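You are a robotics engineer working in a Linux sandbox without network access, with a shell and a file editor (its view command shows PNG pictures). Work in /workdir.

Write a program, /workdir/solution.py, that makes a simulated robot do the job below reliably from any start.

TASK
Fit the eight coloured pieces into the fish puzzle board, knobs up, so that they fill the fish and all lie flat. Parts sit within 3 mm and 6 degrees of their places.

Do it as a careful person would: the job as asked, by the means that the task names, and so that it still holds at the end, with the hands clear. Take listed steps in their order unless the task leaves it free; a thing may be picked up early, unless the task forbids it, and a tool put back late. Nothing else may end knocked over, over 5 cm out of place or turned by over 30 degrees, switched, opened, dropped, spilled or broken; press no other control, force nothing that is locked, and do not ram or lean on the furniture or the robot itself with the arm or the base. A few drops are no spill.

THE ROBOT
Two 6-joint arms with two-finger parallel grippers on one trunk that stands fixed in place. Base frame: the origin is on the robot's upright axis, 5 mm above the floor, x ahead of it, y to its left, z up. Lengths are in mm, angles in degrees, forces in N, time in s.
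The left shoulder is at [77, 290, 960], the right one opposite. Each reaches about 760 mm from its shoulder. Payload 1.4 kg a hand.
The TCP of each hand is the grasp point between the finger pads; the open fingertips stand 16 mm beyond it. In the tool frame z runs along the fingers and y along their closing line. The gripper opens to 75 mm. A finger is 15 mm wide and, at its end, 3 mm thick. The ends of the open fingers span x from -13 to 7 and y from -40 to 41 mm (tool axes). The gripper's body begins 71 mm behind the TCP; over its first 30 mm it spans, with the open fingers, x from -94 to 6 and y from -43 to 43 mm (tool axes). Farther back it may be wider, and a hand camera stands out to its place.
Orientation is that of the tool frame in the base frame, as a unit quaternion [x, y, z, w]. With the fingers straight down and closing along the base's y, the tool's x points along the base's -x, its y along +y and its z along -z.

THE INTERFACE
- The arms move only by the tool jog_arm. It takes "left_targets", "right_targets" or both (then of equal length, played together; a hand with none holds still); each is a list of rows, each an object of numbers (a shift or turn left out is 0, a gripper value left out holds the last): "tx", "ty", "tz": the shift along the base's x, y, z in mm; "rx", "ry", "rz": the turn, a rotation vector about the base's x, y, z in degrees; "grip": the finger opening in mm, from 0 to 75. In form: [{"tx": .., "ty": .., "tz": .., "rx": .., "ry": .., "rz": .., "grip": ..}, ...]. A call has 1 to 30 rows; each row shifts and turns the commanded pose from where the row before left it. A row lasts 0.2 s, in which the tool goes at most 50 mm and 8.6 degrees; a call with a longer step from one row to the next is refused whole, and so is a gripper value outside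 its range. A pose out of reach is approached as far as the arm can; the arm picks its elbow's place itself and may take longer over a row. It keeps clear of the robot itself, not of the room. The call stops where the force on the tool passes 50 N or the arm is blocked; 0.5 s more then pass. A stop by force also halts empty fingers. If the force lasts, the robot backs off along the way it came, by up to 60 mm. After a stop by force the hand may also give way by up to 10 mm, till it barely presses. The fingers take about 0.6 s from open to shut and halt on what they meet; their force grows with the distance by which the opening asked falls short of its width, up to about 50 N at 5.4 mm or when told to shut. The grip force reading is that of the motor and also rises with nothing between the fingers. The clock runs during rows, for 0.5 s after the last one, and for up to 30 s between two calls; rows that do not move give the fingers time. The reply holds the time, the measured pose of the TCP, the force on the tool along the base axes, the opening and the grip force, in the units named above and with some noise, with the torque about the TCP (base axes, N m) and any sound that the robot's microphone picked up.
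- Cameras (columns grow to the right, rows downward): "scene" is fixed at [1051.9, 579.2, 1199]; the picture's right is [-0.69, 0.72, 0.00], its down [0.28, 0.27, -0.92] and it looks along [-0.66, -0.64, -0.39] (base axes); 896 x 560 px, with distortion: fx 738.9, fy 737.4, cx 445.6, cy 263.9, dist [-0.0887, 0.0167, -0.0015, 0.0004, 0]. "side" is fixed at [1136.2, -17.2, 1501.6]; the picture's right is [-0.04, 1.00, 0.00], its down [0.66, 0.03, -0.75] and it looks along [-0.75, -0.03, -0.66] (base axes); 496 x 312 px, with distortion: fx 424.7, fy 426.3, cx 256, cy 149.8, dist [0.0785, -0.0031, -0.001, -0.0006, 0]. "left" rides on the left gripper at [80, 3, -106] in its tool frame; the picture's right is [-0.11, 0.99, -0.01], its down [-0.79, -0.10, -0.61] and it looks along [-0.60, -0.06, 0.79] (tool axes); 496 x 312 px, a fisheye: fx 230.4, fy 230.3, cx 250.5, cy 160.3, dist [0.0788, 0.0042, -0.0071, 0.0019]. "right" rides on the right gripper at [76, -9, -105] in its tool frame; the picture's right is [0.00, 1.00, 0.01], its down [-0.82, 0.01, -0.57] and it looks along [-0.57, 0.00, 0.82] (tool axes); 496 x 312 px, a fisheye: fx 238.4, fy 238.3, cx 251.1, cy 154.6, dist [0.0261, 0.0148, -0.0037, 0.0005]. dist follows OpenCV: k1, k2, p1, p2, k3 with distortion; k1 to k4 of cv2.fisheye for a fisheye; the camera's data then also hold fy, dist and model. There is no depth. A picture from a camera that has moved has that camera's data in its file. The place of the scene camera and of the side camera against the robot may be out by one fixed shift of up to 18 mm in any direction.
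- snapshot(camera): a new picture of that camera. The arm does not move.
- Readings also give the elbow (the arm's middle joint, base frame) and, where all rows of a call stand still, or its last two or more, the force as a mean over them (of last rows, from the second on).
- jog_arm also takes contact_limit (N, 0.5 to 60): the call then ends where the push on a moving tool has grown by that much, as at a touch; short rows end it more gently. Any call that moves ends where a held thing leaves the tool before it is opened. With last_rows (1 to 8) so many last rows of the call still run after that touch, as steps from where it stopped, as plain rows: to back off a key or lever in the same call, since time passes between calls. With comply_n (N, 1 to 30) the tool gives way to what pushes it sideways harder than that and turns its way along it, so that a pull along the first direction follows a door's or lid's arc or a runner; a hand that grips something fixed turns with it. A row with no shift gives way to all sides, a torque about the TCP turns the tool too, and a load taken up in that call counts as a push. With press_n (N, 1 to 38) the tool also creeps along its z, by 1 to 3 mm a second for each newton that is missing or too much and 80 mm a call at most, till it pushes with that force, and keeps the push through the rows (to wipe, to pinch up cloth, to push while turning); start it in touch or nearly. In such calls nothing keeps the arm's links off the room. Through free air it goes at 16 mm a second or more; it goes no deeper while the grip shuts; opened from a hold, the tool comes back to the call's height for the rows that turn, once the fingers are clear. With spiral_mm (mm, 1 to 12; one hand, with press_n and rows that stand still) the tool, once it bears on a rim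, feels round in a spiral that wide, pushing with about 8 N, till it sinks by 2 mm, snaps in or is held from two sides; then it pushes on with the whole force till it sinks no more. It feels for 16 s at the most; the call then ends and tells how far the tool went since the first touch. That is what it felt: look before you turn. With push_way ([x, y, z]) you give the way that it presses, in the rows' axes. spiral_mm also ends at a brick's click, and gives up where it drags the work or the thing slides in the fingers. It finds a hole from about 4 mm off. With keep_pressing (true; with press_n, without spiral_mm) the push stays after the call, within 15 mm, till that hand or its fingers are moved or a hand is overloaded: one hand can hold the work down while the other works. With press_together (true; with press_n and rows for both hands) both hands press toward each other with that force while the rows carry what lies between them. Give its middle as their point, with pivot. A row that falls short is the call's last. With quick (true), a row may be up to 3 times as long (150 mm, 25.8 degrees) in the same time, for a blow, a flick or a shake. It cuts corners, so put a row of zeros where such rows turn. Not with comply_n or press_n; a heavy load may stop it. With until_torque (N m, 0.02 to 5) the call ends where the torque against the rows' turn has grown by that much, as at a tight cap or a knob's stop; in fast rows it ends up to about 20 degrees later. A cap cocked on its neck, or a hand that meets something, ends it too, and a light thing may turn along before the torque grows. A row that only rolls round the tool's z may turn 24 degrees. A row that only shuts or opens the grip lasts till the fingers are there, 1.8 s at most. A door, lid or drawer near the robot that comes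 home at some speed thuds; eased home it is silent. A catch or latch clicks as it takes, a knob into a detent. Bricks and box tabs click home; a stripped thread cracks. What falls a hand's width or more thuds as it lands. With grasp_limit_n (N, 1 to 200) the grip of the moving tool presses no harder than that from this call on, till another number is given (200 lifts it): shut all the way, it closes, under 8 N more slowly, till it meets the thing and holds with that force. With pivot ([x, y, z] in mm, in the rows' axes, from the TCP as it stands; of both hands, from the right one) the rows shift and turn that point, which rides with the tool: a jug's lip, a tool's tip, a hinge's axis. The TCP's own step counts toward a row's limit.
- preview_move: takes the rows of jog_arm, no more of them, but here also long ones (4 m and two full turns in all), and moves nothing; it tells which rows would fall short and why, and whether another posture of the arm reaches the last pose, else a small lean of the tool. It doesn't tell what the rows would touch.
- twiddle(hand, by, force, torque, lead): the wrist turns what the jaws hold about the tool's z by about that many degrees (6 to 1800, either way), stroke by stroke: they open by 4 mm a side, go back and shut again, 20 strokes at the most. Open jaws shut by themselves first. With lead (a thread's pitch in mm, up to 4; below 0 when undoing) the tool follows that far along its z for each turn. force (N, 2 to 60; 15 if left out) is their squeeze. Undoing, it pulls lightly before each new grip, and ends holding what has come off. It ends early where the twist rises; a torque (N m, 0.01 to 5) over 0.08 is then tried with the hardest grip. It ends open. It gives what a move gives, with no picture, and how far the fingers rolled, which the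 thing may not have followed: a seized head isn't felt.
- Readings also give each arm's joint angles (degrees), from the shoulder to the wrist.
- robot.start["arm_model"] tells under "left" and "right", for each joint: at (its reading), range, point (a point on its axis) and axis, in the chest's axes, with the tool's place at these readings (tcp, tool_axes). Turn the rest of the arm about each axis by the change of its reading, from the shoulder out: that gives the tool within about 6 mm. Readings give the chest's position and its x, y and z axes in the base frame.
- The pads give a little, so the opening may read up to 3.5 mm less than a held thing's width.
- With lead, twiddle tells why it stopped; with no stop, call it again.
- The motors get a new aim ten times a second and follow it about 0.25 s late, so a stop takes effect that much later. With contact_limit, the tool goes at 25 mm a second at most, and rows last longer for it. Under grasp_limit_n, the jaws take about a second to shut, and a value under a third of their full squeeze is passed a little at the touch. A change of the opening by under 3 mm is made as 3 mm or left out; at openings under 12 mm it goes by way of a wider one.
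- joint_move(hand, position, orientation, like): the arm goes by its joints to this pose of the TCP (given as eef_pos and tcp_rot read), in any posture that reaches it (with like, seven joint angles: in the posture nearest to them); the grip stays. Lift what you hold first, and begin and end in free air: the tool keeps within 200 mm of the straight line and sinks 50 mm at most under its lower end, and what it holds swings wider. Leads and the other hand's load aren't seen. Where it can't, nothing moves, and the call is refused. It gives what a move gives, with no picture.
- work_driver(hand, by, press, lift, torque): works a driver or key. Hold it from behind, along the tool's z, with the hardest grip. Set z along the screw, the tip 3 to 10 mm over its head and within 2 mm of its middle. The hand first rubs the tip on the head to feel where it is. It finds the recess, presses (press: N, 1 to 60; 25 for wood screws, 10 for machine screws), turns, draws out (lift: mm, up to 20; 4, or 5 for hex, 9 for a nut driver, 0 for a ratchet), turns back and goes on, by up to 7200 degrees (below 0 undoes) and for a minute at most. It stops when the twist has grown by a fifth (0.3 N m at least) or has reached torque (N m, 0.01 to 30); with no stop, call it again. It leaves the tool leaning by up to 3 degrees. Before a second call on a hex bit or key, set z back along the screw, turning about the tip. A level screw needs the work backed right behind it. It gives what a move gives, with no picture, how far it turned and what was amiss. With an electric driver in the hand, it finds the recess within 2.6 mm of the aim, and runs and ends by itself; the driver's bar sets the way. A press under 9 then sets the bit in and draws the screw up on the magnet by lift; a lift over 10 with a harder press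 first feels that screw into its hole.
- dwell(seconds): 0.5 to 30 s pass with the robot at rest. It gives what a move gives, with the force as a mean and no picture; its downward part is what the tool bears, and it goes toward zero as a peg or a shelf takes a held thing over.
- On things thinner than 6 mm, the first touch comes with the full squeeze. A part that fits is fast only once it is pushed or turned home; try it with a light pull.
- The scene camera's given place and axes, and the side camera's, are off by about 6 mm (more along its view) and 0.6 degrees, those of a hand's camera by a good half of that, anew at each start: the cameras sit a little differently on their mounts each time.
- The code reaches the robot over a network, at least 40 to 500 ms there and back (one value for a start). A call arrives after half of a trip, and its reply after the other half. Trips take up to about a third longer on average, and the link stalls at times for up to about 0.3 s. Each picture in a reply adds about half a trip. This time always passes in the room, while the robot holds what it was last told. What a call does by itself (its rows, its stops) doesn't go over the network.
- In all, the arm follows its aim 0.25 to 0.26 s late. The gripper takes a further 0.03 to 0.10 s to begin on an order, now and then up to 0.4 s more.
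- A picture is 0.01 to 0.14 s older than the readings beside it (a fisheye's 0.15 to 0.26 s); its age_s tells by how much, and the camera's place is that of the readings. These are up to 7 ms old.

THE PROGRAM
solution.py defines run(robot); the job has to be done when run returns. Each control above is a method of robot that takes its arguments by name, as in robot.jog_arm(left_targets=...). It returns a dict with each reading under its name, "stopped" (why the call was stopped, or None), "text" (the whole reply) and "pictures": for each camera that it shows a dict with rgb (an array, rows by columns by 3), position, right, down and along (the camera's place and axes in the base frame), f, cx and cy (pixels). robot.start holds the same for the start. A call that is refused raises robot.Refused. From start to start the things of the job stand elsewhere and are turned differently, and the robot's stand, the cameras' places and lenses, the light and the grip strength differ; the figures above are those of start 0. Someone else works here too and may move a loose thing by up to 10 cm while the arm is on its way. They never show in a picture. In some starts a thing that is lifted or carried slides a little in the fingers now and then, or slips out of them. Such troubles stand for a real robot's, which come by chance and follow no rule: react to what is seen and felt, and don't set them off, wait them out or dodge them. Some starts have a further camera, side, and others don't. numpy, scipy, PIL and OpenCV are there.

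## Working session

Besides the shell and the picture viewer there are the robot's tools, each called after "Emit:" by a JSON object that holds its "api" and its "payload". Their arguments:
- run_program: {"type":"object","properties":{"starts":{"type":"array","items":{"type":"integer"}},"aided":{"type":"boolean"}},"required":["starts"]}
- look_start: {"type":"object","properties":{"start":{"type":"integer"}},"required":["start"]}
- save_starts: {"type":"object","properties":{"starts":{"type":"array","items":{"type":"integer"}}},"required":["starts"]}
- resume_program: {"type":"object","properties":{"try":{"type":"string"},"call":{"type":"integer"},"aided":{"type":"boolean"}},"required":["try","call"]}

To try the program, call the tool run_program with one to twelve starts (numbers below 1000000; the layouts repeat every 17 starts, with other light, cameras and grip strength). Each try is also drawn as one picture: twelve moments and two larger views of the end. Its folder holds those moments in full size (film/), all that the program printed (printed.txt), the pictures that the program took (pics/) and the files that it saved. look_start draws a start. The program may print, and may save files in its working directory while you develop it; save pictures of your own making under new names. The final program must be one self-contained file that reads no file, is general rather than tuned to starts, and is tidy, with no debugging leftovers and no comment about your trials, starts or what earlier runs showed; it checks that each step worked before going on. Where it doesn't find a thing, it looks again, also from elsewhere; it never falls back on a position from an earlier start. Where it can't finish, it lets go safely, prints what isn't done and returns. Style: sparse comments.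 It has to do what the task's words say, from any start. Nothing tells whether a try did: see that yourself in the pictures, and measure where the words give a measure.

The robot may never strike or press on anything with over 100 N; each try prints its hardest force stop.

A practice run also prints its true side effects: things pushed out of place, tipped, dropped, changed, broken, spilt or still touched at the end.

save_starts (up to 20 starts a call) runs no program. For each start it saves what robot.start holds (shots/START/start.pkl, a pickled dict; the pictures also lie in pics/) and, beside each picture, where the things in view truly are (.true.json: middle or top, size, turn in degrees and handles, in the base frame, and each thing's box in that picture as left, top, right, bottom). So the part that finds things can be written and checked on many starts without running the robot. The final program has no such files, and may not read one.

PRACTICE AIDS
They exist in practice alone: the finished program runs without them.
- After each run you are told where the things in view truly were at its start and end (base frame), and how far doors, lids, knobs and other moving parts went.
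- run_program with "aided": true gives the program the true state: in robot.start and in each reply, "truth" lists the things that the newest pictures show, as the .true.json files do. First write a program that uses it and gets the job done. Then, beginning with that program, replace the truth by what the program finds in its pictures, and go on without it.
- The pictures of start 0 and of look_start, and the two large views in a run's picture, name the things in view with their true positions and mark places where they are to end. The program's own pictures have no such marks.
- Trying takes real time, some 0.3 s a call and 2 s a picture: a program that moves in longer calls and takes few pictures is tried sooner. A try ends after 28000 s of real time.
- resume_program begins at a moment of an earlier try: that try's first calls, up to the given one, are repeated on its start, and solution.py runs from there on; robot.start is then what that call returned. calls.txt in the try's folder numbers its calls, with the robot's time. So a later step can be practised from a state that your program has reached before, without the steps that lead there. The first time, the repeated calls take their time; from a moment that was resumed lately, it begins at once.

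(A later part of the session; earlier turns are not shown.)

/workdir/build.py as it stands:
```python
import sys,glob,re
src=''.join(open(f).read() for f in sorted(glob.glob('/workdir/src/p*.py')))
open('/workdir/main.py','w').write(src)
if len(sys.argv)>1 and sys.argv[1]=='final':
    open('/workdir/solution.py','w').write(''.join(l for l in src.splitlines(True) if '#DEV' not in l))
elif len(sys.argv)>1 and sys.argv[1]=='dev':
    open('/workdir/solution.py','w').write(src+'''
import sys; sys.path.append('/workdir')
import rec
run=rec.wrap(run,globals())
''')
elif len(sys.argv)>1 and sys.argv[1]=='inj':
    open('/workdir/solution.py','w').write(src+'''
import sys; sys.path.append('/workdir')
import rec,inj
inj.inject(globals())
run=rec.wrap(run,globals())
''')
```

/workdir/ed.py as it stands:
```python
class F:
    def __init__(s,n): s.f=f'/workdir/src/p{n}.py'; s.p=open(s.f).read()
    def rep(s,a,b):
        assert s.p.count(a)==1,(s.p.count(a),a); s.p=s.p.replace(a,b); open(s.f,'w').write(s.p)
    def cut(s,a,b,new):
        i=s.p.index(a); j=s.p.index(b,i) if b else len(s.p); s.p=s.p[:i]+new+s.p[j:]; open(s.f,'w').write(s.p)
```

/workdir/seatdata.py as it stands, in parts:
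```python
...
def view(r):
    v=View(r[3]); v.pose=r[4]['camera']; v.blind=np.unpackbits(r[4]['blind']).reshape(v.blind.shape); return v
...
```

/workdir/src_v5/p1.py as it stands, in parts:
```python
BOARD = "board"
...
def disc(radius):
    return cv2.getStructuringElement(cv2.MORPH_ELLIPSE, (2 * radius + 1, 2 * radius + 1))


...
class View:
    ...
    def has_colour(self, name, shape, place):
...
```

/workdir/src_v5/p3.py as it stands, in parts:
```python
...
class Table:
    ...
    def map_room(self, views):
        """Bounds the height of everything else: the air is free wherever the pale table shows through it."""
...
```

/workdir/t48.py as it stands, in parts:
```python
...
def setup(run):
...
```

View /workdir/my/c.png

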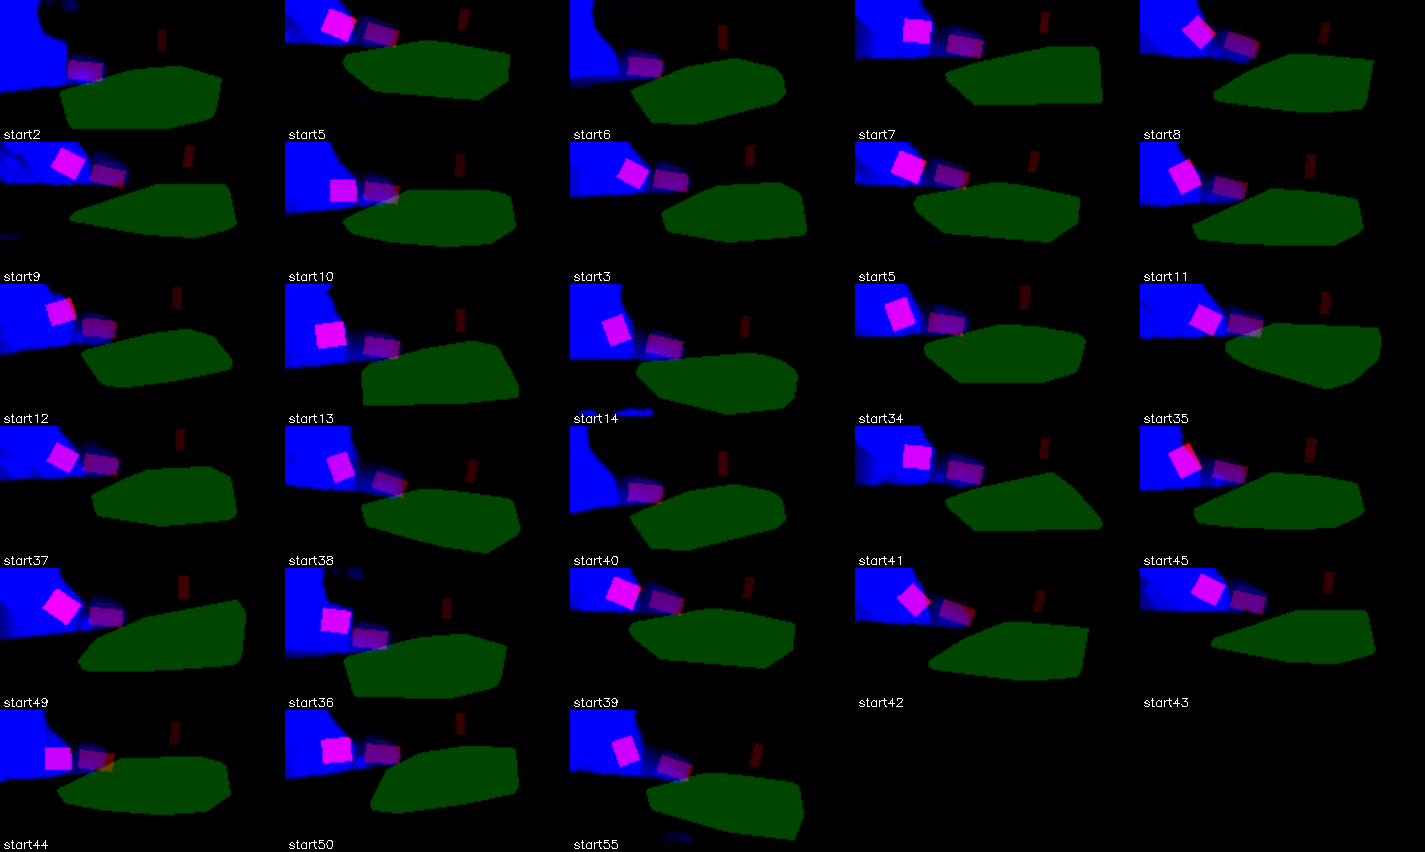

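```bash
cd /workdir && cat > e11.py <<'E'
from ed import F
f=F(3)
f.rep('''                hull = cv2.convexHull(np.rint(uv).astype(np.int32))
                cv2.polylines(cv2.fillConvexPoly(pale, hull, 1), [hull], True, 1, 7)
''','''                hull = cv2.convexHull(np.rint(uv).astype(np.int32))
                if name == BOARD or view.has_colour(name, shape, place):
                    cv2.polylines(cv2.fillConvexPoly(pale, hull, 1), [hull], True, 1, 7)
''')
E
python e11.py; python build.py; python t48.py 020 025 028 029 | head -3; cat > t49.py <<'E'
from t48 import *
t,V,H=setup(sys.argv[1]); R=[]
for i,v in enumerate(V):
    t.map_room([v]); near=cv2.dilate(t.work_area,disc(8))>0; R.append((((H>40)&(t.heights<H-20)&near).sum(),i))
R.sort(reverse=True); print(R[:6])
cv2.imwrite('my/c.png',np.hstack([V[i].rgb for _,i in R[:3]])[...,::-1])
E
python t49.py 029_start44
```

```text
020_2 0/144 f4; 020_5 25/128 f0; 020_6 3/91 f0; 020_7 4/52 f0; 020_8 3/6 f0; 020_9 15/17 f0; 020_10 23/204 f2; 025_3 2/17 f0; 025_5 25/128 f0; 025_11 8/61 f0; 025_12 4/56 f6; 025_13 5/150 f0; 025_14 0/127 f9; 028_34 8/138 f0; 028_35 7/199 f0; 028_37 7/21 f0; 028_38 27/133 f1; 028_40 22/114 f0; 028_41 0/55 f0; 028_45 7/61 f0; 028_49 14/90 f0; 029_36 0/163 f8; 029_39 16/125 f0; 029_42 5/6 f0; 029_43 3/17 f0; 029_44 83/197 f0; 029_50 5/87 f0; 029_55 19/133 f4
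340 34
[(np.int64(42), 16), (np.int64(30), 13), (np.int64(23), 9), (np.int64(14), 8), (np.int64(7), 19), (np.int64(6), 3)]
```

View /workdir/my/c.png

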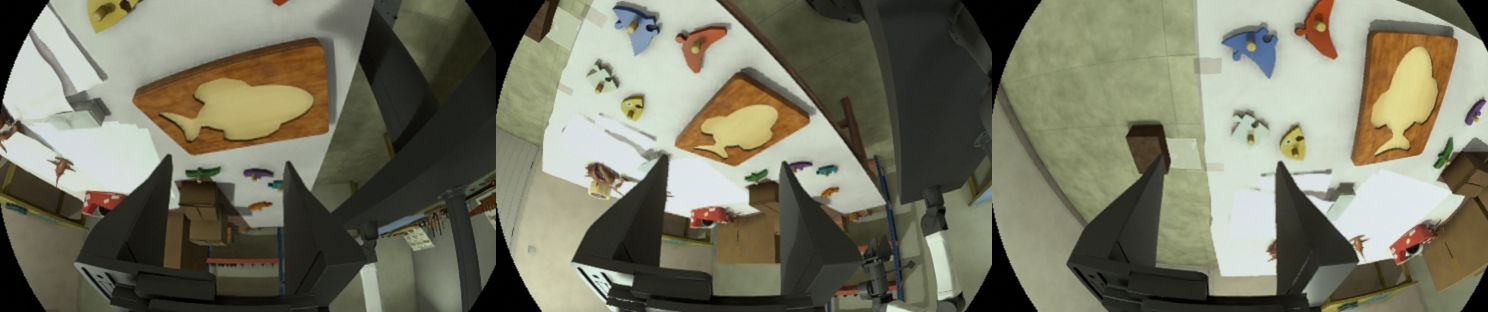

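```bash
cd /workdir && wc -l src/*.py && cat src/p0.py | cut -c1-200 | head -60 && cat src/p1.py
```

```text
   59 src/p0.py
  354 src/p1.py
  220 src/p2.py
  250 src/p3.py
  486 src/p4.py
 1369 total
"""Fits the eight knobbed pieces into the fish puzzle board.

The board and the pieces are found by fitting their outlines to the hand cameras' pictures. Views of the
board calibrate the arms. Each piece is taken by its knob, put down on the way if one grasp cannot bring
it home, and steered into its place by sight.
"""
from contextlib import suppress
from itertools import chain
from operator import itemgetter

import cv2
import numpy as np
from scipy.ndimage import map_coordinates
from scipy.optimize import least_squares, minimize
from scipy.spatial.transform import Rotation

# The assembled puzzle at nominal size, in tenths of a mm. A piece's first point is its knob.
PIECES = {
    "yellow": """
        -927,-83 -1019,296 -1090,227 -1105,209 -1154,131 -1181,45 -1181,-43 -1154,-131 -1105,-208 -1093,-222
        -1021,-293 -916,-364 -777,-431 -704,-122 -704,126 -742,128 -803,102 -850,122 -864,152 -870,174
        -850,219 -803,238 -722,206 -773,432 -915,365""",
    "teal": """
        -523,284 -714,204 -748,205 -804,230 -846,212 -863,171 -846,130 -819,117 -800,112 -745,136 -694,136
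        -693,25 -351,25 -352,54 -376,114 -357,162 -318,180 -297,179 -260,162 -241,115 -265,58 -266,25
        -165,25 -163,116 -254,514 -350,515 -505,499 -660,467 -765,432""",
    "white": """
        -533,-290 -697,-120 -769,-431 -673,-463 -511,-498 -350,-515 -255,-514 -193,-254 -242,-282 -274,-296
        -321,-277 -341,-230 -329,-196 -319,-180 -275,-161 -221,-183 -176,-179 -162,-119 -162,16 -274,17
        -273,57 -247,112 -263,152 -272,161 -308,175 -351,159 -371,114 -345,58 -344,17 -696,18""",
    "orange": """
        41,-88 -155,119 -156,-119 -171,-184 -217,-188 -274,-167 -317,-187 -334,-229 -316,-273 -266,-292
        -212,-260 -186,-255 -246,-515 -190,-516 -38,-501 -43,-465 -82,-403 -65,-356 -39,-340 -8,-333 34,-352
        52,-396 35,-442 43,-484 115,-471 163,-455 239,-121 239,129 209,125 145,86 92,105 77,141 74,158
        92,200 136,219 182,203 219,209 162,453 124,468 20,489 15,451 32,405 13,360 -34,340 -81,359 -96,391
        -101,415 -64,473 -60,502 -191,515 -246,514""",
    "blue": """
        419,120 227,202 184,197 136,212 97,194 80,157 90,124 103,109 144,95 205,129 245,138 247,-123
        173,-449 260,-421 384,-362 483,-295 562,-217 603,-156 717,-136 717,-43 690,-44 628,-67 588,-53
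        576,-40 560,-1 579,47 626,67 686,43 717,43 717,135 604,154 563,216 481,295 380,363 258,421 172,449""",
    "red": """
        895,74 725,33 684,34 628,59 586,41 568,3 574,-23 589,-45 628,-60 684,-35 725,-36 727,-139 943,-396
        1121,-494 1186,-437 1077,-162 1057,-1 1077,161 1185,439 1119,493 944,396 727,139""",
    "green": """
        85,639 -347,522 -188,521 -50,507 -59,471 -96,412 -78,364 -39,347 -12,352 11,367 27,405 11,450 17,495
        120,474 259,429 388,368 479,578 400,697 103,796 -276,777 -515,638 -589,490 -499,507""",
    "purple": """
        170,-623 -315,-657 -97,-786 221,-776 417,-638 437,-542 358,-384 260,-430 114,-476 36,-493 28,-439
        45,-395 27,-355 -14,-338 -53,-353 -64,-370 -75,-401 -38,-462 -28,-507 -190,-523 -352,-523 -389,-519""",
}
RECESS = """
    -1192,45 -1164,135 -1109,220 -1031,298 -915,376 -795,431 -683,468 -601,490 -525,641 -332,754 -284,784
    100,805 275,749 405,703 487,582 469,524 411,388 406,358 488,302 569,223 608,164 683,150 721,146 938,403
    1123,505 1197,440 1085,159 1066,-1 1086,-159 1197,-442 1122,-504 937,-402 720,-146 609,-160 563,-231
    487,-305 414,-348 368,-381 447,-543 425,-644 226,-784 189,-787 -100,-796 -321,-664 -403,-516 -531,-503
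    -678,-469 -812,-425 -919,-374 -1026,-304 -1109,-221 -1163,-139 -1191,-50"""
RIM = """
    1400,849 1385,904 1345,944 1290,959 -1290,959 -1345,944 -1385,904 -1400,849 -1400,-849 -1385,-904
    -1345,-944 -1290,-959 1290,-959 1345,-944 1385,-904 1400,-849"""
BOARD = "board"
BOARD_TOP, FLOOR, THICKNESS, KNOB_TOP, KNOB_RADIUS = 21.47, 16.0, 10.58, 29.0, 6.45

# Hue, its tolerance, and the least and greatest saturation of a piece's top.
COLOURS = {
    "yellow": (45, 24, 0.3, 1), "teal": (175, 50, 0.1, 1), "white": (40, 180, 0, 0.42),
    "orange": (18, 28, 0.25, 1), "blue": (220, 55, 0.08, 1), "red": (358, 23, 0.2, 1),
    "green": (108, 50, 0.08, 1), "purple": (285, 60, 0.06, 1),
}

JOINTS = [0, 1, 3, 4, 5, 6]
FINGERTIP = np.array([6.3, 1.3, 15.2])
TABLE_GUESS = 750.0


class Trouble(Exception):
    """A step did not work out."""


def pose(turn=(0, 0, 0), at=(0, 0, 0)):
    """A rigid transform from a rotation vector and a shift."""
    T = np.eye(4)
    T[:3, :3] = cv2.Rodrigues(np.array(turn, float))[0]
    T[:3, 3] = at
    return T


def shift(x=0.0, y=0.0, z=0.0):
    return pose(at=(x, y, z))


def flat(x, y, z, yaw):
    return pose((0, 0, yaw), (x, y, z))


def tool_pose(at, yaw, lean):
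    """Fingers down, leaning away from the hand's camera by lean; angles in degrees."""
    return flat(*at, np.radians(yaw)) @ pose((0, np.radians(180 - lean), 0))


def twist(d):
    return pose(d[3:], d[:3])


def untwist(T):
    return np.r_[T[:3, 3], Rotation.from_matrix(T[:3, :3]).as_rotvec()]


def difference(A, B):
    """The shift and the turn, in the base's axes, that lead from pose B to pose A."""
    return np.r_[A[:3, 3] - B[:3, 3], Rotation.from_matrix(A[:3, :3] @ B[:3, :3].T).as_rotvec()]


def apply(T, points):
    return points @ np.swapaxes(T[..., :3, :3], -1, -2) + T[..., None, :3, 3]


def yaw_of(T):
    return np.arctan2(T[1, 0], T[0, 0])


def level(T, z=0.0):
    return flat(*T[:2, 3], z, yaw_of(T))


def tilt_of(T):
    return np.degrees(np.arccos(np.clip(T[2, 2], -1, 1)))


def length(v):
    return np.linalg.norm(v, axis=-1)


def lookup(grid, at):
    """The nearest cell of a picture or map; at is (column, row)."""
    cell = np.clip(np.rint(at).astype(int), 0, np.array(grid.shape[1::-1]) - 1)
    return grid[cell[..., 1], cell[..., 0]]


def disc(radius):
    return cv2.getStructuringElement(cv2.MORPH_ELLIPSE, (2 * radius + 1, 2 * radius + 1))


inv = np.linalg.inv
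score = itemgetter(0)


class Shape:
    """A part as a prism: samples of its upper and lower edges, and the distance from its outline.

    A piece's frame lies in its underside below the knob, the board's in the middle of its underside.
    """

    CELL = 0.2

    def __init__(self, name, scale):
        def parse(text):
            return np.array([p.split(",") for p in text.split()], float) * scale / 10

        if name == BOARD:
            self.top, self.knob_top = BOARD_TOP * scale, None
            loops = [(parse(RIM), 0.0, 3.0), (parse(RECESS), FLOOR * scale, 1.5)]
        else:
            corners = parse(PIECES[name])
            self.top, self.knob_top = THICKNESS * scale, KNOB_TOP * scale
            self.home = shift(*corners[0], FLOOR * scale)
            loops = [(corners[1:] - corners[0], 0.0, 1.3)]
        self.knob_radius = KNOB_RADIUS * scale
        self.corners = loops[0][0]
        self.radius = length(self.corners).max()

        lower, along = [], []
        for corners, z, step in loops:
            for a, b in zip(corners, np.roll(corners, -1, 0)):
                count = max(1, int((length(b - a) - 1.6) / step) + 1)
                way = (b - a) / length(b - a)
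                lower += [(*((a + b) / 2 + way * step * (i - (count - 1) / 2)), z) for i in range(count)]
                along += [(*way, 0.0)] * count
        self.lower = np.array(lower)
        self.upper = self.lower * [1, 1, 0] + [0, 0, self.top]
        self.along = np.array(along)

        self.origin = self.corners.min(0) - 10
        solid = np.zeros(((self.corners.max(0) + 10 - self.origin) / self.CELL).astype(int)[::-1], np.uint8)
        cv2.fillPoly(solid, [np.rint((c - self.origin) / self.CELL).astype(np.int32) for c, _, _ in loops], 1)
        outside, inside = (cv2.distanceTransform(m, cv2.DIST_L2, 5) for m in (1 - solid, solid))
        self.field = (outside - inside + solid) * self.CELL
        grid = np.mgrid[-40:41:3, -40:41:3].reshape(2, -1).T
        grid = grid[(self.distance(grid) < -3) & (length(grid) > self.knob_radius + 3)]
        self.face = np.c_[grid, np.full(len(grid), self.top)]
        self.knob = np.mgrid[-2:3:2, -2:3:2, 21:28:3].reshape(3, -1).T * scale

    def distance(self, xy):
        return lookup(self.field, (xy - self.origin) / self.CELL)

    def smooth_distance(self, xy):
        return map_coordinates(self.field, ((xy - self.origin) / self.CELL).T[::-1], float, 1, "nearest")

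    def hides(self, points, eye, margin):
        """Which points the part hides from the eye; all in its own frame."""
        slope = (eye - points)[:, :2] / np.maximum((eye - points)[:, 2:], 1)
        xy, z = points[:, :2], points[:, 2]
        rise = np.linspace(np.maximum(-z, 0), self.top - z, 6)[..., None]
        hidden = (z < self.top - 0.7) & (self.distance(xy + slope * rise).min(0) < margin)
        if self.knob_top:
            nearest = -(xy * slope).sum(1) / ((slope**2).sum(1) + 1e-9)
            rise = np.clip(nearest, np.maximum(self.top - z, 0), self.knob_top - z)
            hidden |= (z < self.knob_top) & (length(xy + slope * rise[:, None]) < self.knob_radius + 2.5)
        return hidden


def edge_directions(image, noise):
    """Edges as vectors of their doubled direction, of length 1 where they stand out from the noise."""
    gx, gy = (cv2.Sobel(image, cv2.CV_32F, *d) / 8 for d in ((1, 0), (0, 1)))
    field = np.dstack([(gy * gy - gx * gx).sum(2), -2 * (gx * gy).sum(2)])
    return (field / (length(field)[..., None] + noise**2)).astype(np.float32)


def doubled(v):
    return np.c_[v[:, 0] ** 2 - v[:, 1] ** 2, 2 * v[:, 0] * v[:, 1]]


def warmth(colour):
    return (colour[0] - colour[2]) / (colour[0] + colour[2])


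def camera_pose(picture):
    axes = np.array([picture[k] for k in ("right", "down", "along")]).T
    return pose(Rotation.from_matrix(axes).as_rotvec(), picture["position"])


class View:
    """A picture with its camera."""

    def __init__(self, picture):
        self.rgb = np.asarray(picture["rgb"], np.uint8)
        self.image = cv2.GaussianBlur(self.rgb.astype(np.float32), (0, 0), 0.55)
        self.focal = np.array([picture["f"], picture.get("fy", picture["f"])])
        self.centre = np.array([picture["cx"], picture["cy"]])
        self.dist = np.array(picture.get("dist", np.zeros(5)), float)
        self.fisheye = picture.get("model") == "fisheye"
        self.pose = camera_pose(picture)
        self.blind = cv2.dilate(cv2.erode((self.image.max(2) < 10).astype(np.uint8), disc(5)), disc(9))
        cv2.rectangle(self.blind, (0, 0), (self.blind.shape[1] - 1, self.blind.shape[0] - 1), 1, 6)
        self.noise = 1.0 + 1.2 * np.median(length(np.diff(self.image, axis=0))[self.blind[1:] == 0])

    def project(self, points):
        """Pixels of points in the camera's frame."""
        x, y, z = np.moveaxis(points, -1, 0)
        k = self.dist
        if self.fisheye:
            r = np.hypot(x, y) + 1e-9
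            angle = np.arctan2(r, z)
            gain = angle * np.polyval([*k[3::-1], 1], np.minimum(angle**2, 2)) / r
            u, v = x * gain, y * gain
        else:
            x, y = x / np.maximum(z, 1), y / np.maximum(z, 1)
            r2 = np.minimum(x * x + y * y, 1)
            gain = 1 + r2 * (k[0] + r2 * (k[1] + r2 * k[4]))
            u = x * gain + 2 * k[2] * x * y + k[3] * (r2 + 2 * x * x)
            v = y * gain + 2 * k[3] * x * y + k[2] * (r2 + 2 * y * y)
        return np.stack([u, v], -1) * self.focal + self.centre

    def pixels(self, points):
        return self.project(apply(inv(self.pose), points))

    def sample(self, uv, method=cv2.INTER_LINEAR):
        return cv2.remap(self.image, uv.astype(np.float32), None, method, borderMode=cv2.BORDER_REPLICATE)

    def cover_gripper(self, mount, opening):
        tip = [(7, 0, 16), (7, 3, 16), (0, 0, 16), (0, 3, 16)]
        root = [(4, 0, -70), (-12, 32, -55), (-10, 32, -72), (-80, 0, -65), (-80, 32, -65)]
        finger = np.array(tip + root) + [0, opening / 2, 0]
        body = np.array([(x, y, z) for x in (-94, 6) for y in (-50, 50) for z in (-71, -140)])
        cover = np.zeros_like(self.blind)
        for corners in finger, finger * [1, -1, 1], body:
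            filled = np.linspace(corners[:, None], corners[None], 5).reshape(-1, 3)
            uv = np.rint(self.project(apply(inv(mount), filled))).astype(np.int32)
            cv2.fillConvexPoly(cover, cv2.convexHull(uv), 1)
        self.blind |= cv2.dilate(cover, disc(5))

    def colour_at(self, points):
        """The usual shares of red, green and blue at some points; None if too few of them show."""
        uv = self.pixels(points)
        colours = lookup(self.image, uv[lookup(self.blind, uv) == 0]) + 1
        return np.median(colours / colours.sum(1)[:, None], 0) if len(colours) > 0.2 * len(points) else None

    def has_colour(self, name, shape, place):
        shown = shape.face[~shape.hides(shape.face, (inv(place) @ self.pose)[:3, 3], 0)]
        face, knob = (self.colour_at(apply(place, points)) for points in (shown, shape.knob))
        if face is None:
            return False
        hue, saturation, _ = cv2.cvtColor(face[None, None], cv2.COLOR_RGB2HSV)[0, 0]
        usual, tolerance, low, high = COLOURS[name]
        if name == "white" and knob is not None and warmth(knob) < warmth(face) + 0.06:
            return False
        return abs((hue - usual + 180) % 360 - 180) <= tolerance and low <= saturation <= high

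    def search(self, shape, guess, reach, turn, cell, count):
        """Likely poses of a part within reach (mm) and turn (degrees) of a guess, with their ratings."""
        half, span = int(shape.radius / cell) + 2, int(reach / cell) + 1
        steps = np.arange(-half - span, half + span + 1) * cell
        plane = np.dstack([*np.meshgrid(steps, steps), np.full((len(steps),) * 2, shape.top)])
        uv = self.pixels(apply(guess, plane))
        edges = edge_directions(cv2.GaussianBlur(self.sample(uv), (0, 0), 0.6), self.noise)
        edges = cv2.GaussianBlur(edges * (lookup(self.blind, uv) == 0)[..., None], (0, 0), 0.8)
        found = []
        for yaw in np.radians(np.linspace(-turn, turn, 2 * int(np.radians(turn) * half / 2.5) + 3)):
            spin = flat(0, 0, 0, yaw)
            column, row = np.rint(apply(spin, shape.upper)[:, :2] / cell + half).astype(int).T
            template = np.zeros((2 * half + 1, 2 * half + 1, 2), np.float32)
            np.add.at(template, (row, column), doubled(apply(spin, shape.along)) / len(row))
            _, rating, _, at = cv2.minMaxLoc(cv2.matchTemplate(edges, template, cv2.TM_CCORR))
            found.append((rating, guess @ flat(*(np.array(at) - span) * cell, 0, yaw)))
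        best = []
        for rating, place in sorted(found, key=score, reverse=True):
            apart = all(length(apply(place - other, shape.upper)).max() > 4 * cell for _, other in best)
            if apart and len(best) < count:
                best.append((rating, place))
        return best

    def visible_edges(self, shapes, places, name):
        """A part's edge samples that show, their directions, and the width of a wall too narrow to tell from them.

        Places are in the camera's frame.
        """
        shape, n = shapes[name], len(shapes[name].upper)
        own, along = np.r_[shape.upper, shape.lower], np.r_[shape.along, shape.along]
        points = apply(places[name], own)
        uv = self.project(points)
        way = self.project(apply(places[name], shape.upper + 0.1 * shape.along)) - uv[:n]
        side = ((uv[n:] - uv[:n]) * way[:, ::-1] * [-1, 1]).sum(1) / (length(way) + 1e-9)
        keep = np.r_[np.ones(n, bool), side > 3.2] & (lookup(self.blind, uv) == 0)
        keep = np.flatnonzero(keep & (points[:, 2] > 0.45 * length(points)))
        for other, place in places.items():
            back = inv(place)
            keep = keep[~shapes[other].hides(apply(back, points[keep]), back[:3, 3], -0.7 if other == name else 2)]
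        return own[keep], along[keep], np.tile(side * (side > 0) * (side <= 3.2), 2)[keep]

    def nearest_edges(self, uv, way, wall, reach):
        """How far the picture's edges lie beside the expected ones, in pixels, and how clear they are."""
        normal = way[:, ::-1] * [-1, 1]
        steps = np.arange(-reach - 2, reach + 2.1, 0.5)
        across = uv[:, None] + normal[:, None] * (steps + wall[:, None] / 2)[..., None]
        lines = [self.sample(across + i * way[:, None], cv2.INTER_CUBIC) for i in (-1, 0, 1)]
        profile = sum(lines) / 3
        slope = 2 * length(np.gradient(profile, axis=1))
        peak = (slope >= np.roll(slope, 1, 1)) & (slope > np.roll(slope, -1, 1)) & (np.abs(steps) <= reach)
        peak &= slope > length(lines[2] - lines[0])
        merit = peak * np.sqrt(slope) * np.exp(-0.8 * (steps / reach) ** 2)
        i, k = np.arange(len(uv)), np.clip(merit.argmax(1), 4, len(steps) - 5)
        before, at, after = slope[i, k - 1], slope[i, k], slope[i, k + 1]
        offset = steps[k] + np.clip(0.25 * (before - after) / np.minimum(before - 2 * at + after, -1e-6), -1, 1)
        # Blur moves an edge towards its darker side, a narrow wall towards its brighter side.
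        a, b = profile[i, k - 4], profile[i, k + 4]
        contrast = ((a - b) ** 3 / (a + b + 20)).sum(1) / (((a - b) ** 2).sum(1) + 1)
        return offset - 0.2 * contrast + wall * np.clip(2 * contrast, -0.25, 0.35), peak[i, k] * at / self.noise

    def fit(self, shapes, places, doubts, camera_doubt, reaches, held=None, tolerance=0.8):
        """Fits the camera's pose and the parts' places to the picture's edges.

        Doubts are standard deviations of twists, each in its own frame. A held part rides with the camera.
        Returns the camera's pose, the places, and the share of each part's expected edges that was found.
        """
        names = list(places)
        start = {name: inv(self.pose) @ places[name] for name in names}
        prior = 1 / np.concatenate([camera_doubt] + [doubts[name] for name in names]) ** 2
        state = np.zeros((len(names) + 1, 6))
        now, shares = dict(start), dict.fromkeys(names, 0.0)
        for number, reach in enumerate(reaches):
            if number % 2 == 0:
                edges = {name: self.visible_edges(shapes, now, name) for name in names}
            terms = []
            for slot, name in enumerate(names, 1):
                own, along, wall = edges[name]
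                if len(own) < 30:
                    shares[name] = 0.0
                    continue
                points = apply(now[name], own)
                uv = self.project(points)
                flow = (self.project(points[:, None] + 0.01 * np.eye(3)) - uv[:, None]) * 100
                way = np.einsum("nij,ni->nj", flow, along @ now[name][:3, :3].T)
                density = np.minimum(length(way) / 1.5, 1) / (1 + 1.5 * wall**2)
                way /= length(way)[:, None]
                offset, clarity = self.nearest_edges(uv, way, wall, reach)
                pull = np.einsum("nij,nj->ni", flow, way[:, ::-1] * [-1, 1])
                own_pull = pull @ now[name][:3, :3]
                rows = np.c_[np.c_[pull, np.cross(points, pull)] * (name != held), own_pull, np.cross(own, own_pull)]
                terms.append((name, np.r_[0:6, 6 * slot : 6 * slot + 6], rows, offset, clarity, density))
            step = np.zeros(state.size)
            for spread in np.array([0.8, 0.5, 0.3, 0.2, 0.2]) * reach:
                normal, pulls = np.diag(prior), -prior * state.ravel()
                for name, columns, rows, offset, clarity, density in terms:
                    miss = offset - rows @ step[columns]
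                    weighted = rows.T * 4 * density * np.minimum(clarity / 2, 1) ** 2 / (1 + (miss / spread) ** 2)
                    normal[np.ix_(columns, columns)] += weighted @ rows
                    pulls[columns] += weighted @ offset
                    shares[name] = np.average((np.abs(miss) < tolerance) & (clarity > 1), weights=density)
                step = np.linalg.solve(normal, pulls)
            state += step.reshape(-1, 6)
            for name, own_twist in zip(names, state[1:]):
                now[name] = twist(state[0] * (name != held)) @ start[name] @ twist(own_twist)
        camera = self.pose @ inv(twist(state[0]))
        return camera, {name: camera @ now[name] for name in names}, shares


def doubt(across, up, tilt, turn):
    return np.array([across, across, up, *np.radians([tilt, tilt, turn])])


FIXED = doubt(0.001, 0.001, 0.001, 0.001)
SEATED = doubt(0.3, 0.001, 0.001, 0.4)
LYING = doubt(5, 0.02, 0.02, 10)
FREE = doubt(20, 20, 10, 20)
```

```bash
cd /workdir && cat src/p2.py
```

```text
class Arm:
    """One arm: its kinematics, its calibration and its moves. Poses are true ones, joint angles as read."""

    # Friction: how far a moving joint trails its aim, and the least one-row pulse that shifts a resting one.
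    LAG = np.radians([0.3, 1.1, 0.7, 0.7, 0.6, 0.6])
    BREAKAWAY = np.radians([0.65, 2.1, 1.2, 0.85, 0.9, 1.0])
    PULSE_GAIN = np.array([1.3, 0.9, 1.2, 1.6, 1.7, 1.4])

    def __init__(self, robot, hand):
        self.robot, self.hand = robot, hand
        self.side = 1 if hand == "left" else -1
        start = robot.start
        model, chest, axes = start["arm_model"][hand], np.round(start["chest position"]), np.round(start["chest axes"])
        self.rest = np.radians(model["at"])[JOINTS]
        self.limits = np.radians(model["range"])[JOINTS]
        self.pivots = (np.array(model["point"]) @ axes + chest)[JOINTS]
        self.axes = (np.array(model["axis"]) @ axes)[JOINTS]
        self.axes /= length(self.axes)[:, None]
        turn = Rotation.from_matrix((np.array(model["tool_axes"]) @ axes).T).as_rotvec()
        self.rest_tool = pose(turn, np.array(model["tcp"]) @ axes + chest)
        self.read(start)
        self.aim, self.command = self.q, self.forward(self.q)
        self.given_mount = inv(self.forward(self.q)) @ camera_pose(start["pictures"][hand])
        self.set_errors(np.zeros(14))
        self.breakaway = np.array([self.BREAKAWAY] * 2)
        self.elbow_trim = np.radians(-0.25)
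        self.held = self.in_hand = None

    def set_errors(self, errors):
        """Joint offsets, the twist of the camera on its bracket, and the sag of shoulder and wrist."""
        self.errors = errors
        self.mount = self.given_mount @ twist(errors[6:12])
        self.drift = np.eye(4)

    def offsets(self, q):
        loads = np.sin(np.stack([q[..., 1], q[..., 1:4].sum(-1)], -1))
        return self.errors[:6] + (loads * self.errors[12:]) @ np.eye(6)[[1, 3]]

    def chain(self, q):
        T, pivots, axes = np.eye(4), [], []
        for pivot, axis, angle in zip(self.pivots, self.axes, q - self.rest):
            pivots.append(T[:3, :3] @ pivot + T[:3, 3])
            axes.append(T[:3, :3] @ axis)
            T = T @ pose(axis * angle)
            T[:3, 3] = pivots[-1] - T[:3, :3] @ pivot
        return T @ self.rest_tool, np.array(pivots), np.array(axes)

    def forward(self, q):
        return self.chain(q)[0]

    def jacobian(self, q):
        T, pivots, axes = self.chain(q)
        return np.r_[np.cross(axes, T[:3, 3] - pivots).T, axes.T]

    def inverse(self, T):
        """Joint angles for one pose or many, and the slack: degrees to a joint's end or mm to full reach."""
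        tool, pivots, _ = self.chain(np.zeros(6))
        base, wrist = pivots[0], np.array([pivots[5, 0], pivots[0, 1], pivots[5, 2]])
        upper, fore, link = ((b - a) @ [1j, 0, 1] for a, b in zip(pivots[1:4], [*pivots[2:4], wrist]))
        x, y, z = np.moveaxis(apply(T @ inv(tool), wrist[None])[..., 0, :] - base, -1, 0)
        swing = np.arctan2(y, x)
        c, s = np.cos(swing)[..., None], np.sin(swing)[..., None]
        ahead, across = c * T[..., 0, :3] + s * T[..., 1, :3], c * T[..., 1, :3] - s * T[..., 0, :3]
        pitch = np.arctan2(ahead[..., 2], T[..., 2, 2]) % (2 * np.pi)
        # In the arm's plane a point is a complex number: up + 1j * ahead.
        span = z + 1j * np.hypot(x, y) - (pivots[1] - base) @ [1j, 0, 1] - link * np.exp(1j * pitch)
        cosine = (abs(span) ** 2 - abs(upper) ** 2 - abs(fore) ** 2) / (2 * abs(upper * fore))
        elbow = np.arccos(np.clip(cosine, -1, 1)) - np.angle(fore / upper)
        shoulder = np.angle(span / (upper + fore * np.exp(1j * elbow)))
        tip = np.pi / 2 + self.side * np.arcsin(np.clip(across[..., 2], -1, 1))
        roll = -self.side * np.arctan2(across[..., 0], across[..., 1])
        q = np.stack([-self.side * swing, shoulder, elbow, pitch - shoulder - elbow, tip, roll], -1)
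        q = q - self.offsets(q)
        slack = np.minimum(q - self.limits[:, 0], self.limits[:, 1] - q).min(-1)
        return q, np.minimum(np.degrees(slack), abs(upper) + abs(fore) - abs(span))

    def tool(self, q=None):
        q = self.q if q is None else q
        return self.drift @ self.forward(q + self.offsets(q))

    def read(self, reply):
        q = np.radians(reply[self.hand + "_joint angles"])[JOINTS]
        J = self.jacobian(q)[:3]
        miss = np.array(reply[self.hand + "_eef_pos"]) - self.forward(q)[:3, 3]
        self.q = q + J.T @ np.linalg.solve(J @ J.T + 2e4 * np.eye(3), miss)
        self.opening = reply[self.hand + "_grip_width"]

    def settle_aim(self):
        """Gives the arm an aim that is known, which it isn't at the start and after either arm has stopped."""
        self.aim = self.within_limits(self.q)
        self.command = self.forward(self.aim)
        with suppress(self.robot.Refused):
            self.read(self.robot.joint_move(
                hand=self.hand, position=self.command[:3, 3].tolist(),
                orientation=Rotation.from_matrix(self.command[:3, :3]).as_quat().tolist(),
                like=np.insert(np.degrees(self.aim), 2, 0).tolist()))

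    def within_limits(self, q):
        return np.clip(q, *(self.limits + np.radians([3.2, -3.2])).T)

    def row_to(self, q):
        """The next row, in the steps that the robot resolves, so that no rounding adds up."""
        step = difference(self.forward(q), self.command)
        move, turn = step[:3].round(1), np.degrees(step[3:]).round(2)
        self.command[:3, 3] += move
        self.command[:3, :3] = pose(np.radians(turn))[:3, :3] @ self.command[:3, :3]
        self.aim = q
        return dict(zip(("tx", "ty", "tz", "rx", "ry", "rz"), np.r_[move, turn].tolist()))

    def play(self, path, grip=None):
        """Runs through joint angles, one row each unless that is too long a step."""
        rows = []
        for q in self.within_limits(path):
            step = difference(self.forward(q), self.command)
            count = 1 + int(max(length(step[:3]) / 46, length(step[3:]) / np.radians(8.2)))
            rows += map(self.row_to, np.linspace(self.aim, q, count + 1)[1:])
        if grip is not None:
            rows[0]["grip"] = float(grip)
        for first in range(0, len(rows), 30):
            reply = self.robot.jog_arm(**{self.hand + "_targets": rows[first : first + 30]})
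            self.read(reply)
            if reply["stopped"] or "out of reach" in reply["text"]:
                trace('STOP', reply['text'][-400:]) #DEV
                self.settle_aim()
                raise Trouble(f"the {self.hand} arm stopped: {reply['stopped'] or 'out of reach'}")

    def joints_for(self, T):
        q, slack = self.inverse(inv(self.drift) @ T)
        if slack < -3:
            raise Trouble(f"out of the {self.hand} arm's reach")
        return q

    def drawn_in(self, T):
        """A pose moved towards the shoulder as far as is needed to reach it."""
        out = (T[:3, 3] - self.pivots[0]) * [1, 1, 0]
        poses = np.repeat(T[None], 100, 0)
        poses[:, :3, 3] -= np.outer(np.arange(0, 200, 2), out / length(out))
        return poses[(self.inverse(inv(self.drift) @ poses)[1] > 4).argmax()]

    def paced(self, points, stride):
        """Rows along a polyline of joint angles, eased at both ends; stride is the longest row in mm."""
        points = np.array([self.q, *points])
        steps = [self.jacobian((a + b) / 2) @ (b - a) for a, b in zip(points, points[1:])]
        effort = np.cumsum([0] + [max(length(s[:3]) / stride, length(s[3:]) / np.radians(6.5), 1e-6) for s in steps])
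        eased = effort[-1] * (1 - np.cos(np.linspace(0, np.pi, int(1.6 * effort[-1]) + 3)[1:])) / 2
        return np.array([np.interp(eased, effort, joint) for joint in points.T]).T

    def route(self, target, height):
        """Poses that rise to a height, swing round the shoulder and come down on the target."""
        ends = []
        for T in self.tool(), target:
            x, y, z = T[:3, 3] - self.pivots[0] * [1, 1, 0]
            angles = Rotation.from_matrix((flat(0, 0, 0, -np.arctan2(y, x)) @ T @ pose((0, np.pi, 0)))[:3, :3])
            ends.append(np.array([np.arctan2(y, x), np.hypot(x, y), z, *angles.as_euler("ZYX")]))
        raised = [np.r_[end[:2], max(end[2], height), end[3:]] for end in ends]
        legs = np.linspace(ends[0], raised[0], 5), np.linspace(*raised, 16), np.linspace(raised[1], ends[1], 5)
        poses = []
        for swing, out, z, *angles in np.concatenate([leg[1:] for leg in legs]):
            held_out = pose(Rotation.from_euler("ZYX", angles).as_rotvec(), (out, 0, z)) @ pose((0, np.pi, 0))
            poses.append(self.drawn_in(flat(*self.pivots[0, :2], 0, swing) @ held_out))
        return np.array(poses)

    def follow(self, poses, stride=40, grip=None):
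        """Moves through poses, aiming ahead by what friction holds back."""
        path = self.paced([self.joints_for(T) for T in poses], stride)
        lead, rows = np.zeros(6), []
        for before, q in zip([self.q, *path], path):
            lead = np.clip(lead + 4 * (q - before), -self.LAG, self.LAG)
            rows.append(q + lead)
        self.play(rows, grip)

    def straight(self, target, stride=10):
        here = self.tool()
        steps = np.linspace(0, untwist(inv(here) @ target), 5)[1:]
        self.follow([self.drawn_in(here @ twist(step)) for step in steps], stride)

    def correction(self, error, point, joints):
        """The turns of some joints that best remove a pose error at a point."""
        J = self.jacobian(self.q)
        J[:3] += np.cross(J[3:].T, point - self.tool()[:3, 3]).T
        weight = np.array([1, 1, 1 in joints, 20 * (0 in joints), 20 * (0 in joints), 50])
        wanted = np.zeros(6)
        wanted[joints] = np.linalg.lstsq(J[:, joints] * weight[:, None], error * weight, rcond=None)[0]
        wanted *= min(1, np.radians(1.5) / (np.abs(wanted).max() + 1e-9))
        return wanted * (np.abs(wanted) * length(J.T * weight) > 0.15)

    def nudge(self, wanted, free=True, boost=1.0, relief=0.0):
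        """Turns joints a little by a short pulse, while friction keeps the others still. Learns from free moves.

        Relief (degrees) makes the shoulder pull upward meanwhile, so that the tool doesn't drag.
        """
        way, before = np.sign(wanted), self.q
        which = (way > 0).astype(int), np.arange(6)
        rest = before + [0, -np.radians(relief), self.elbow_trim, 0, 0, 0]
        self.play([rest, rest + way * self.breakaway[which] * boost + wanted * self.PULSE_GAIN, rest + wanted])
        keep(kind='nudge', hand=self.hand, q=before, wanted=wanted, got=self.q - before, A=self.breakaway[which] * boost, learn=free, trim=self.elbow_trim, relief=relief) #DEV
        if free:
            short = np.clip(before + wanted - self.q, -0.006, 0.006)
            self.breakaway[which] += 0.4 * way * short * self.PULSE_GAIN
            self.breakaway = np.clip(self.breakaway, 0.5 * self.BREAKAWAY, 1.6 * self.BREAKAWAY)
            self.elbow_trim = np.clip(self.elbow_trim + 0.4 * short[2], -0.015, 0.01)

    def wiggle(self, wanted):
        """Bears down lightly while the wrist circles about where it is wanted."""
        centre = self.q + wanted + [0, np.radians(1.3), self.elbow_trim, 0, 0, 0]
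        phases = np.arange(10) * 1.3
        circle = np.c_[np.zeros((10, 3)), np.cos(phases), 1.2 * np.sin(phases), 1.4 * np.sin(1.7 * phases)]
        sizes = np.radians(np.interp(np.arange(10), [0, 5, 9], [0.9, 1.7, 0.9]))
        self.play([self.q, *(centre + circle * sizes[:, None]), self.q + wanted])

    def grip(self, opening):
        self.play([self.aim], opening)

    def look(self):
        view = View(self.robot.snapshot(camera=self.hand)["pictures"][self.hand])
        view.arm, view.q, view.pose = self, self.q, self.tool() @ self.mount
        view.cover_gripper(self.mount, self.opening)
        return view
```

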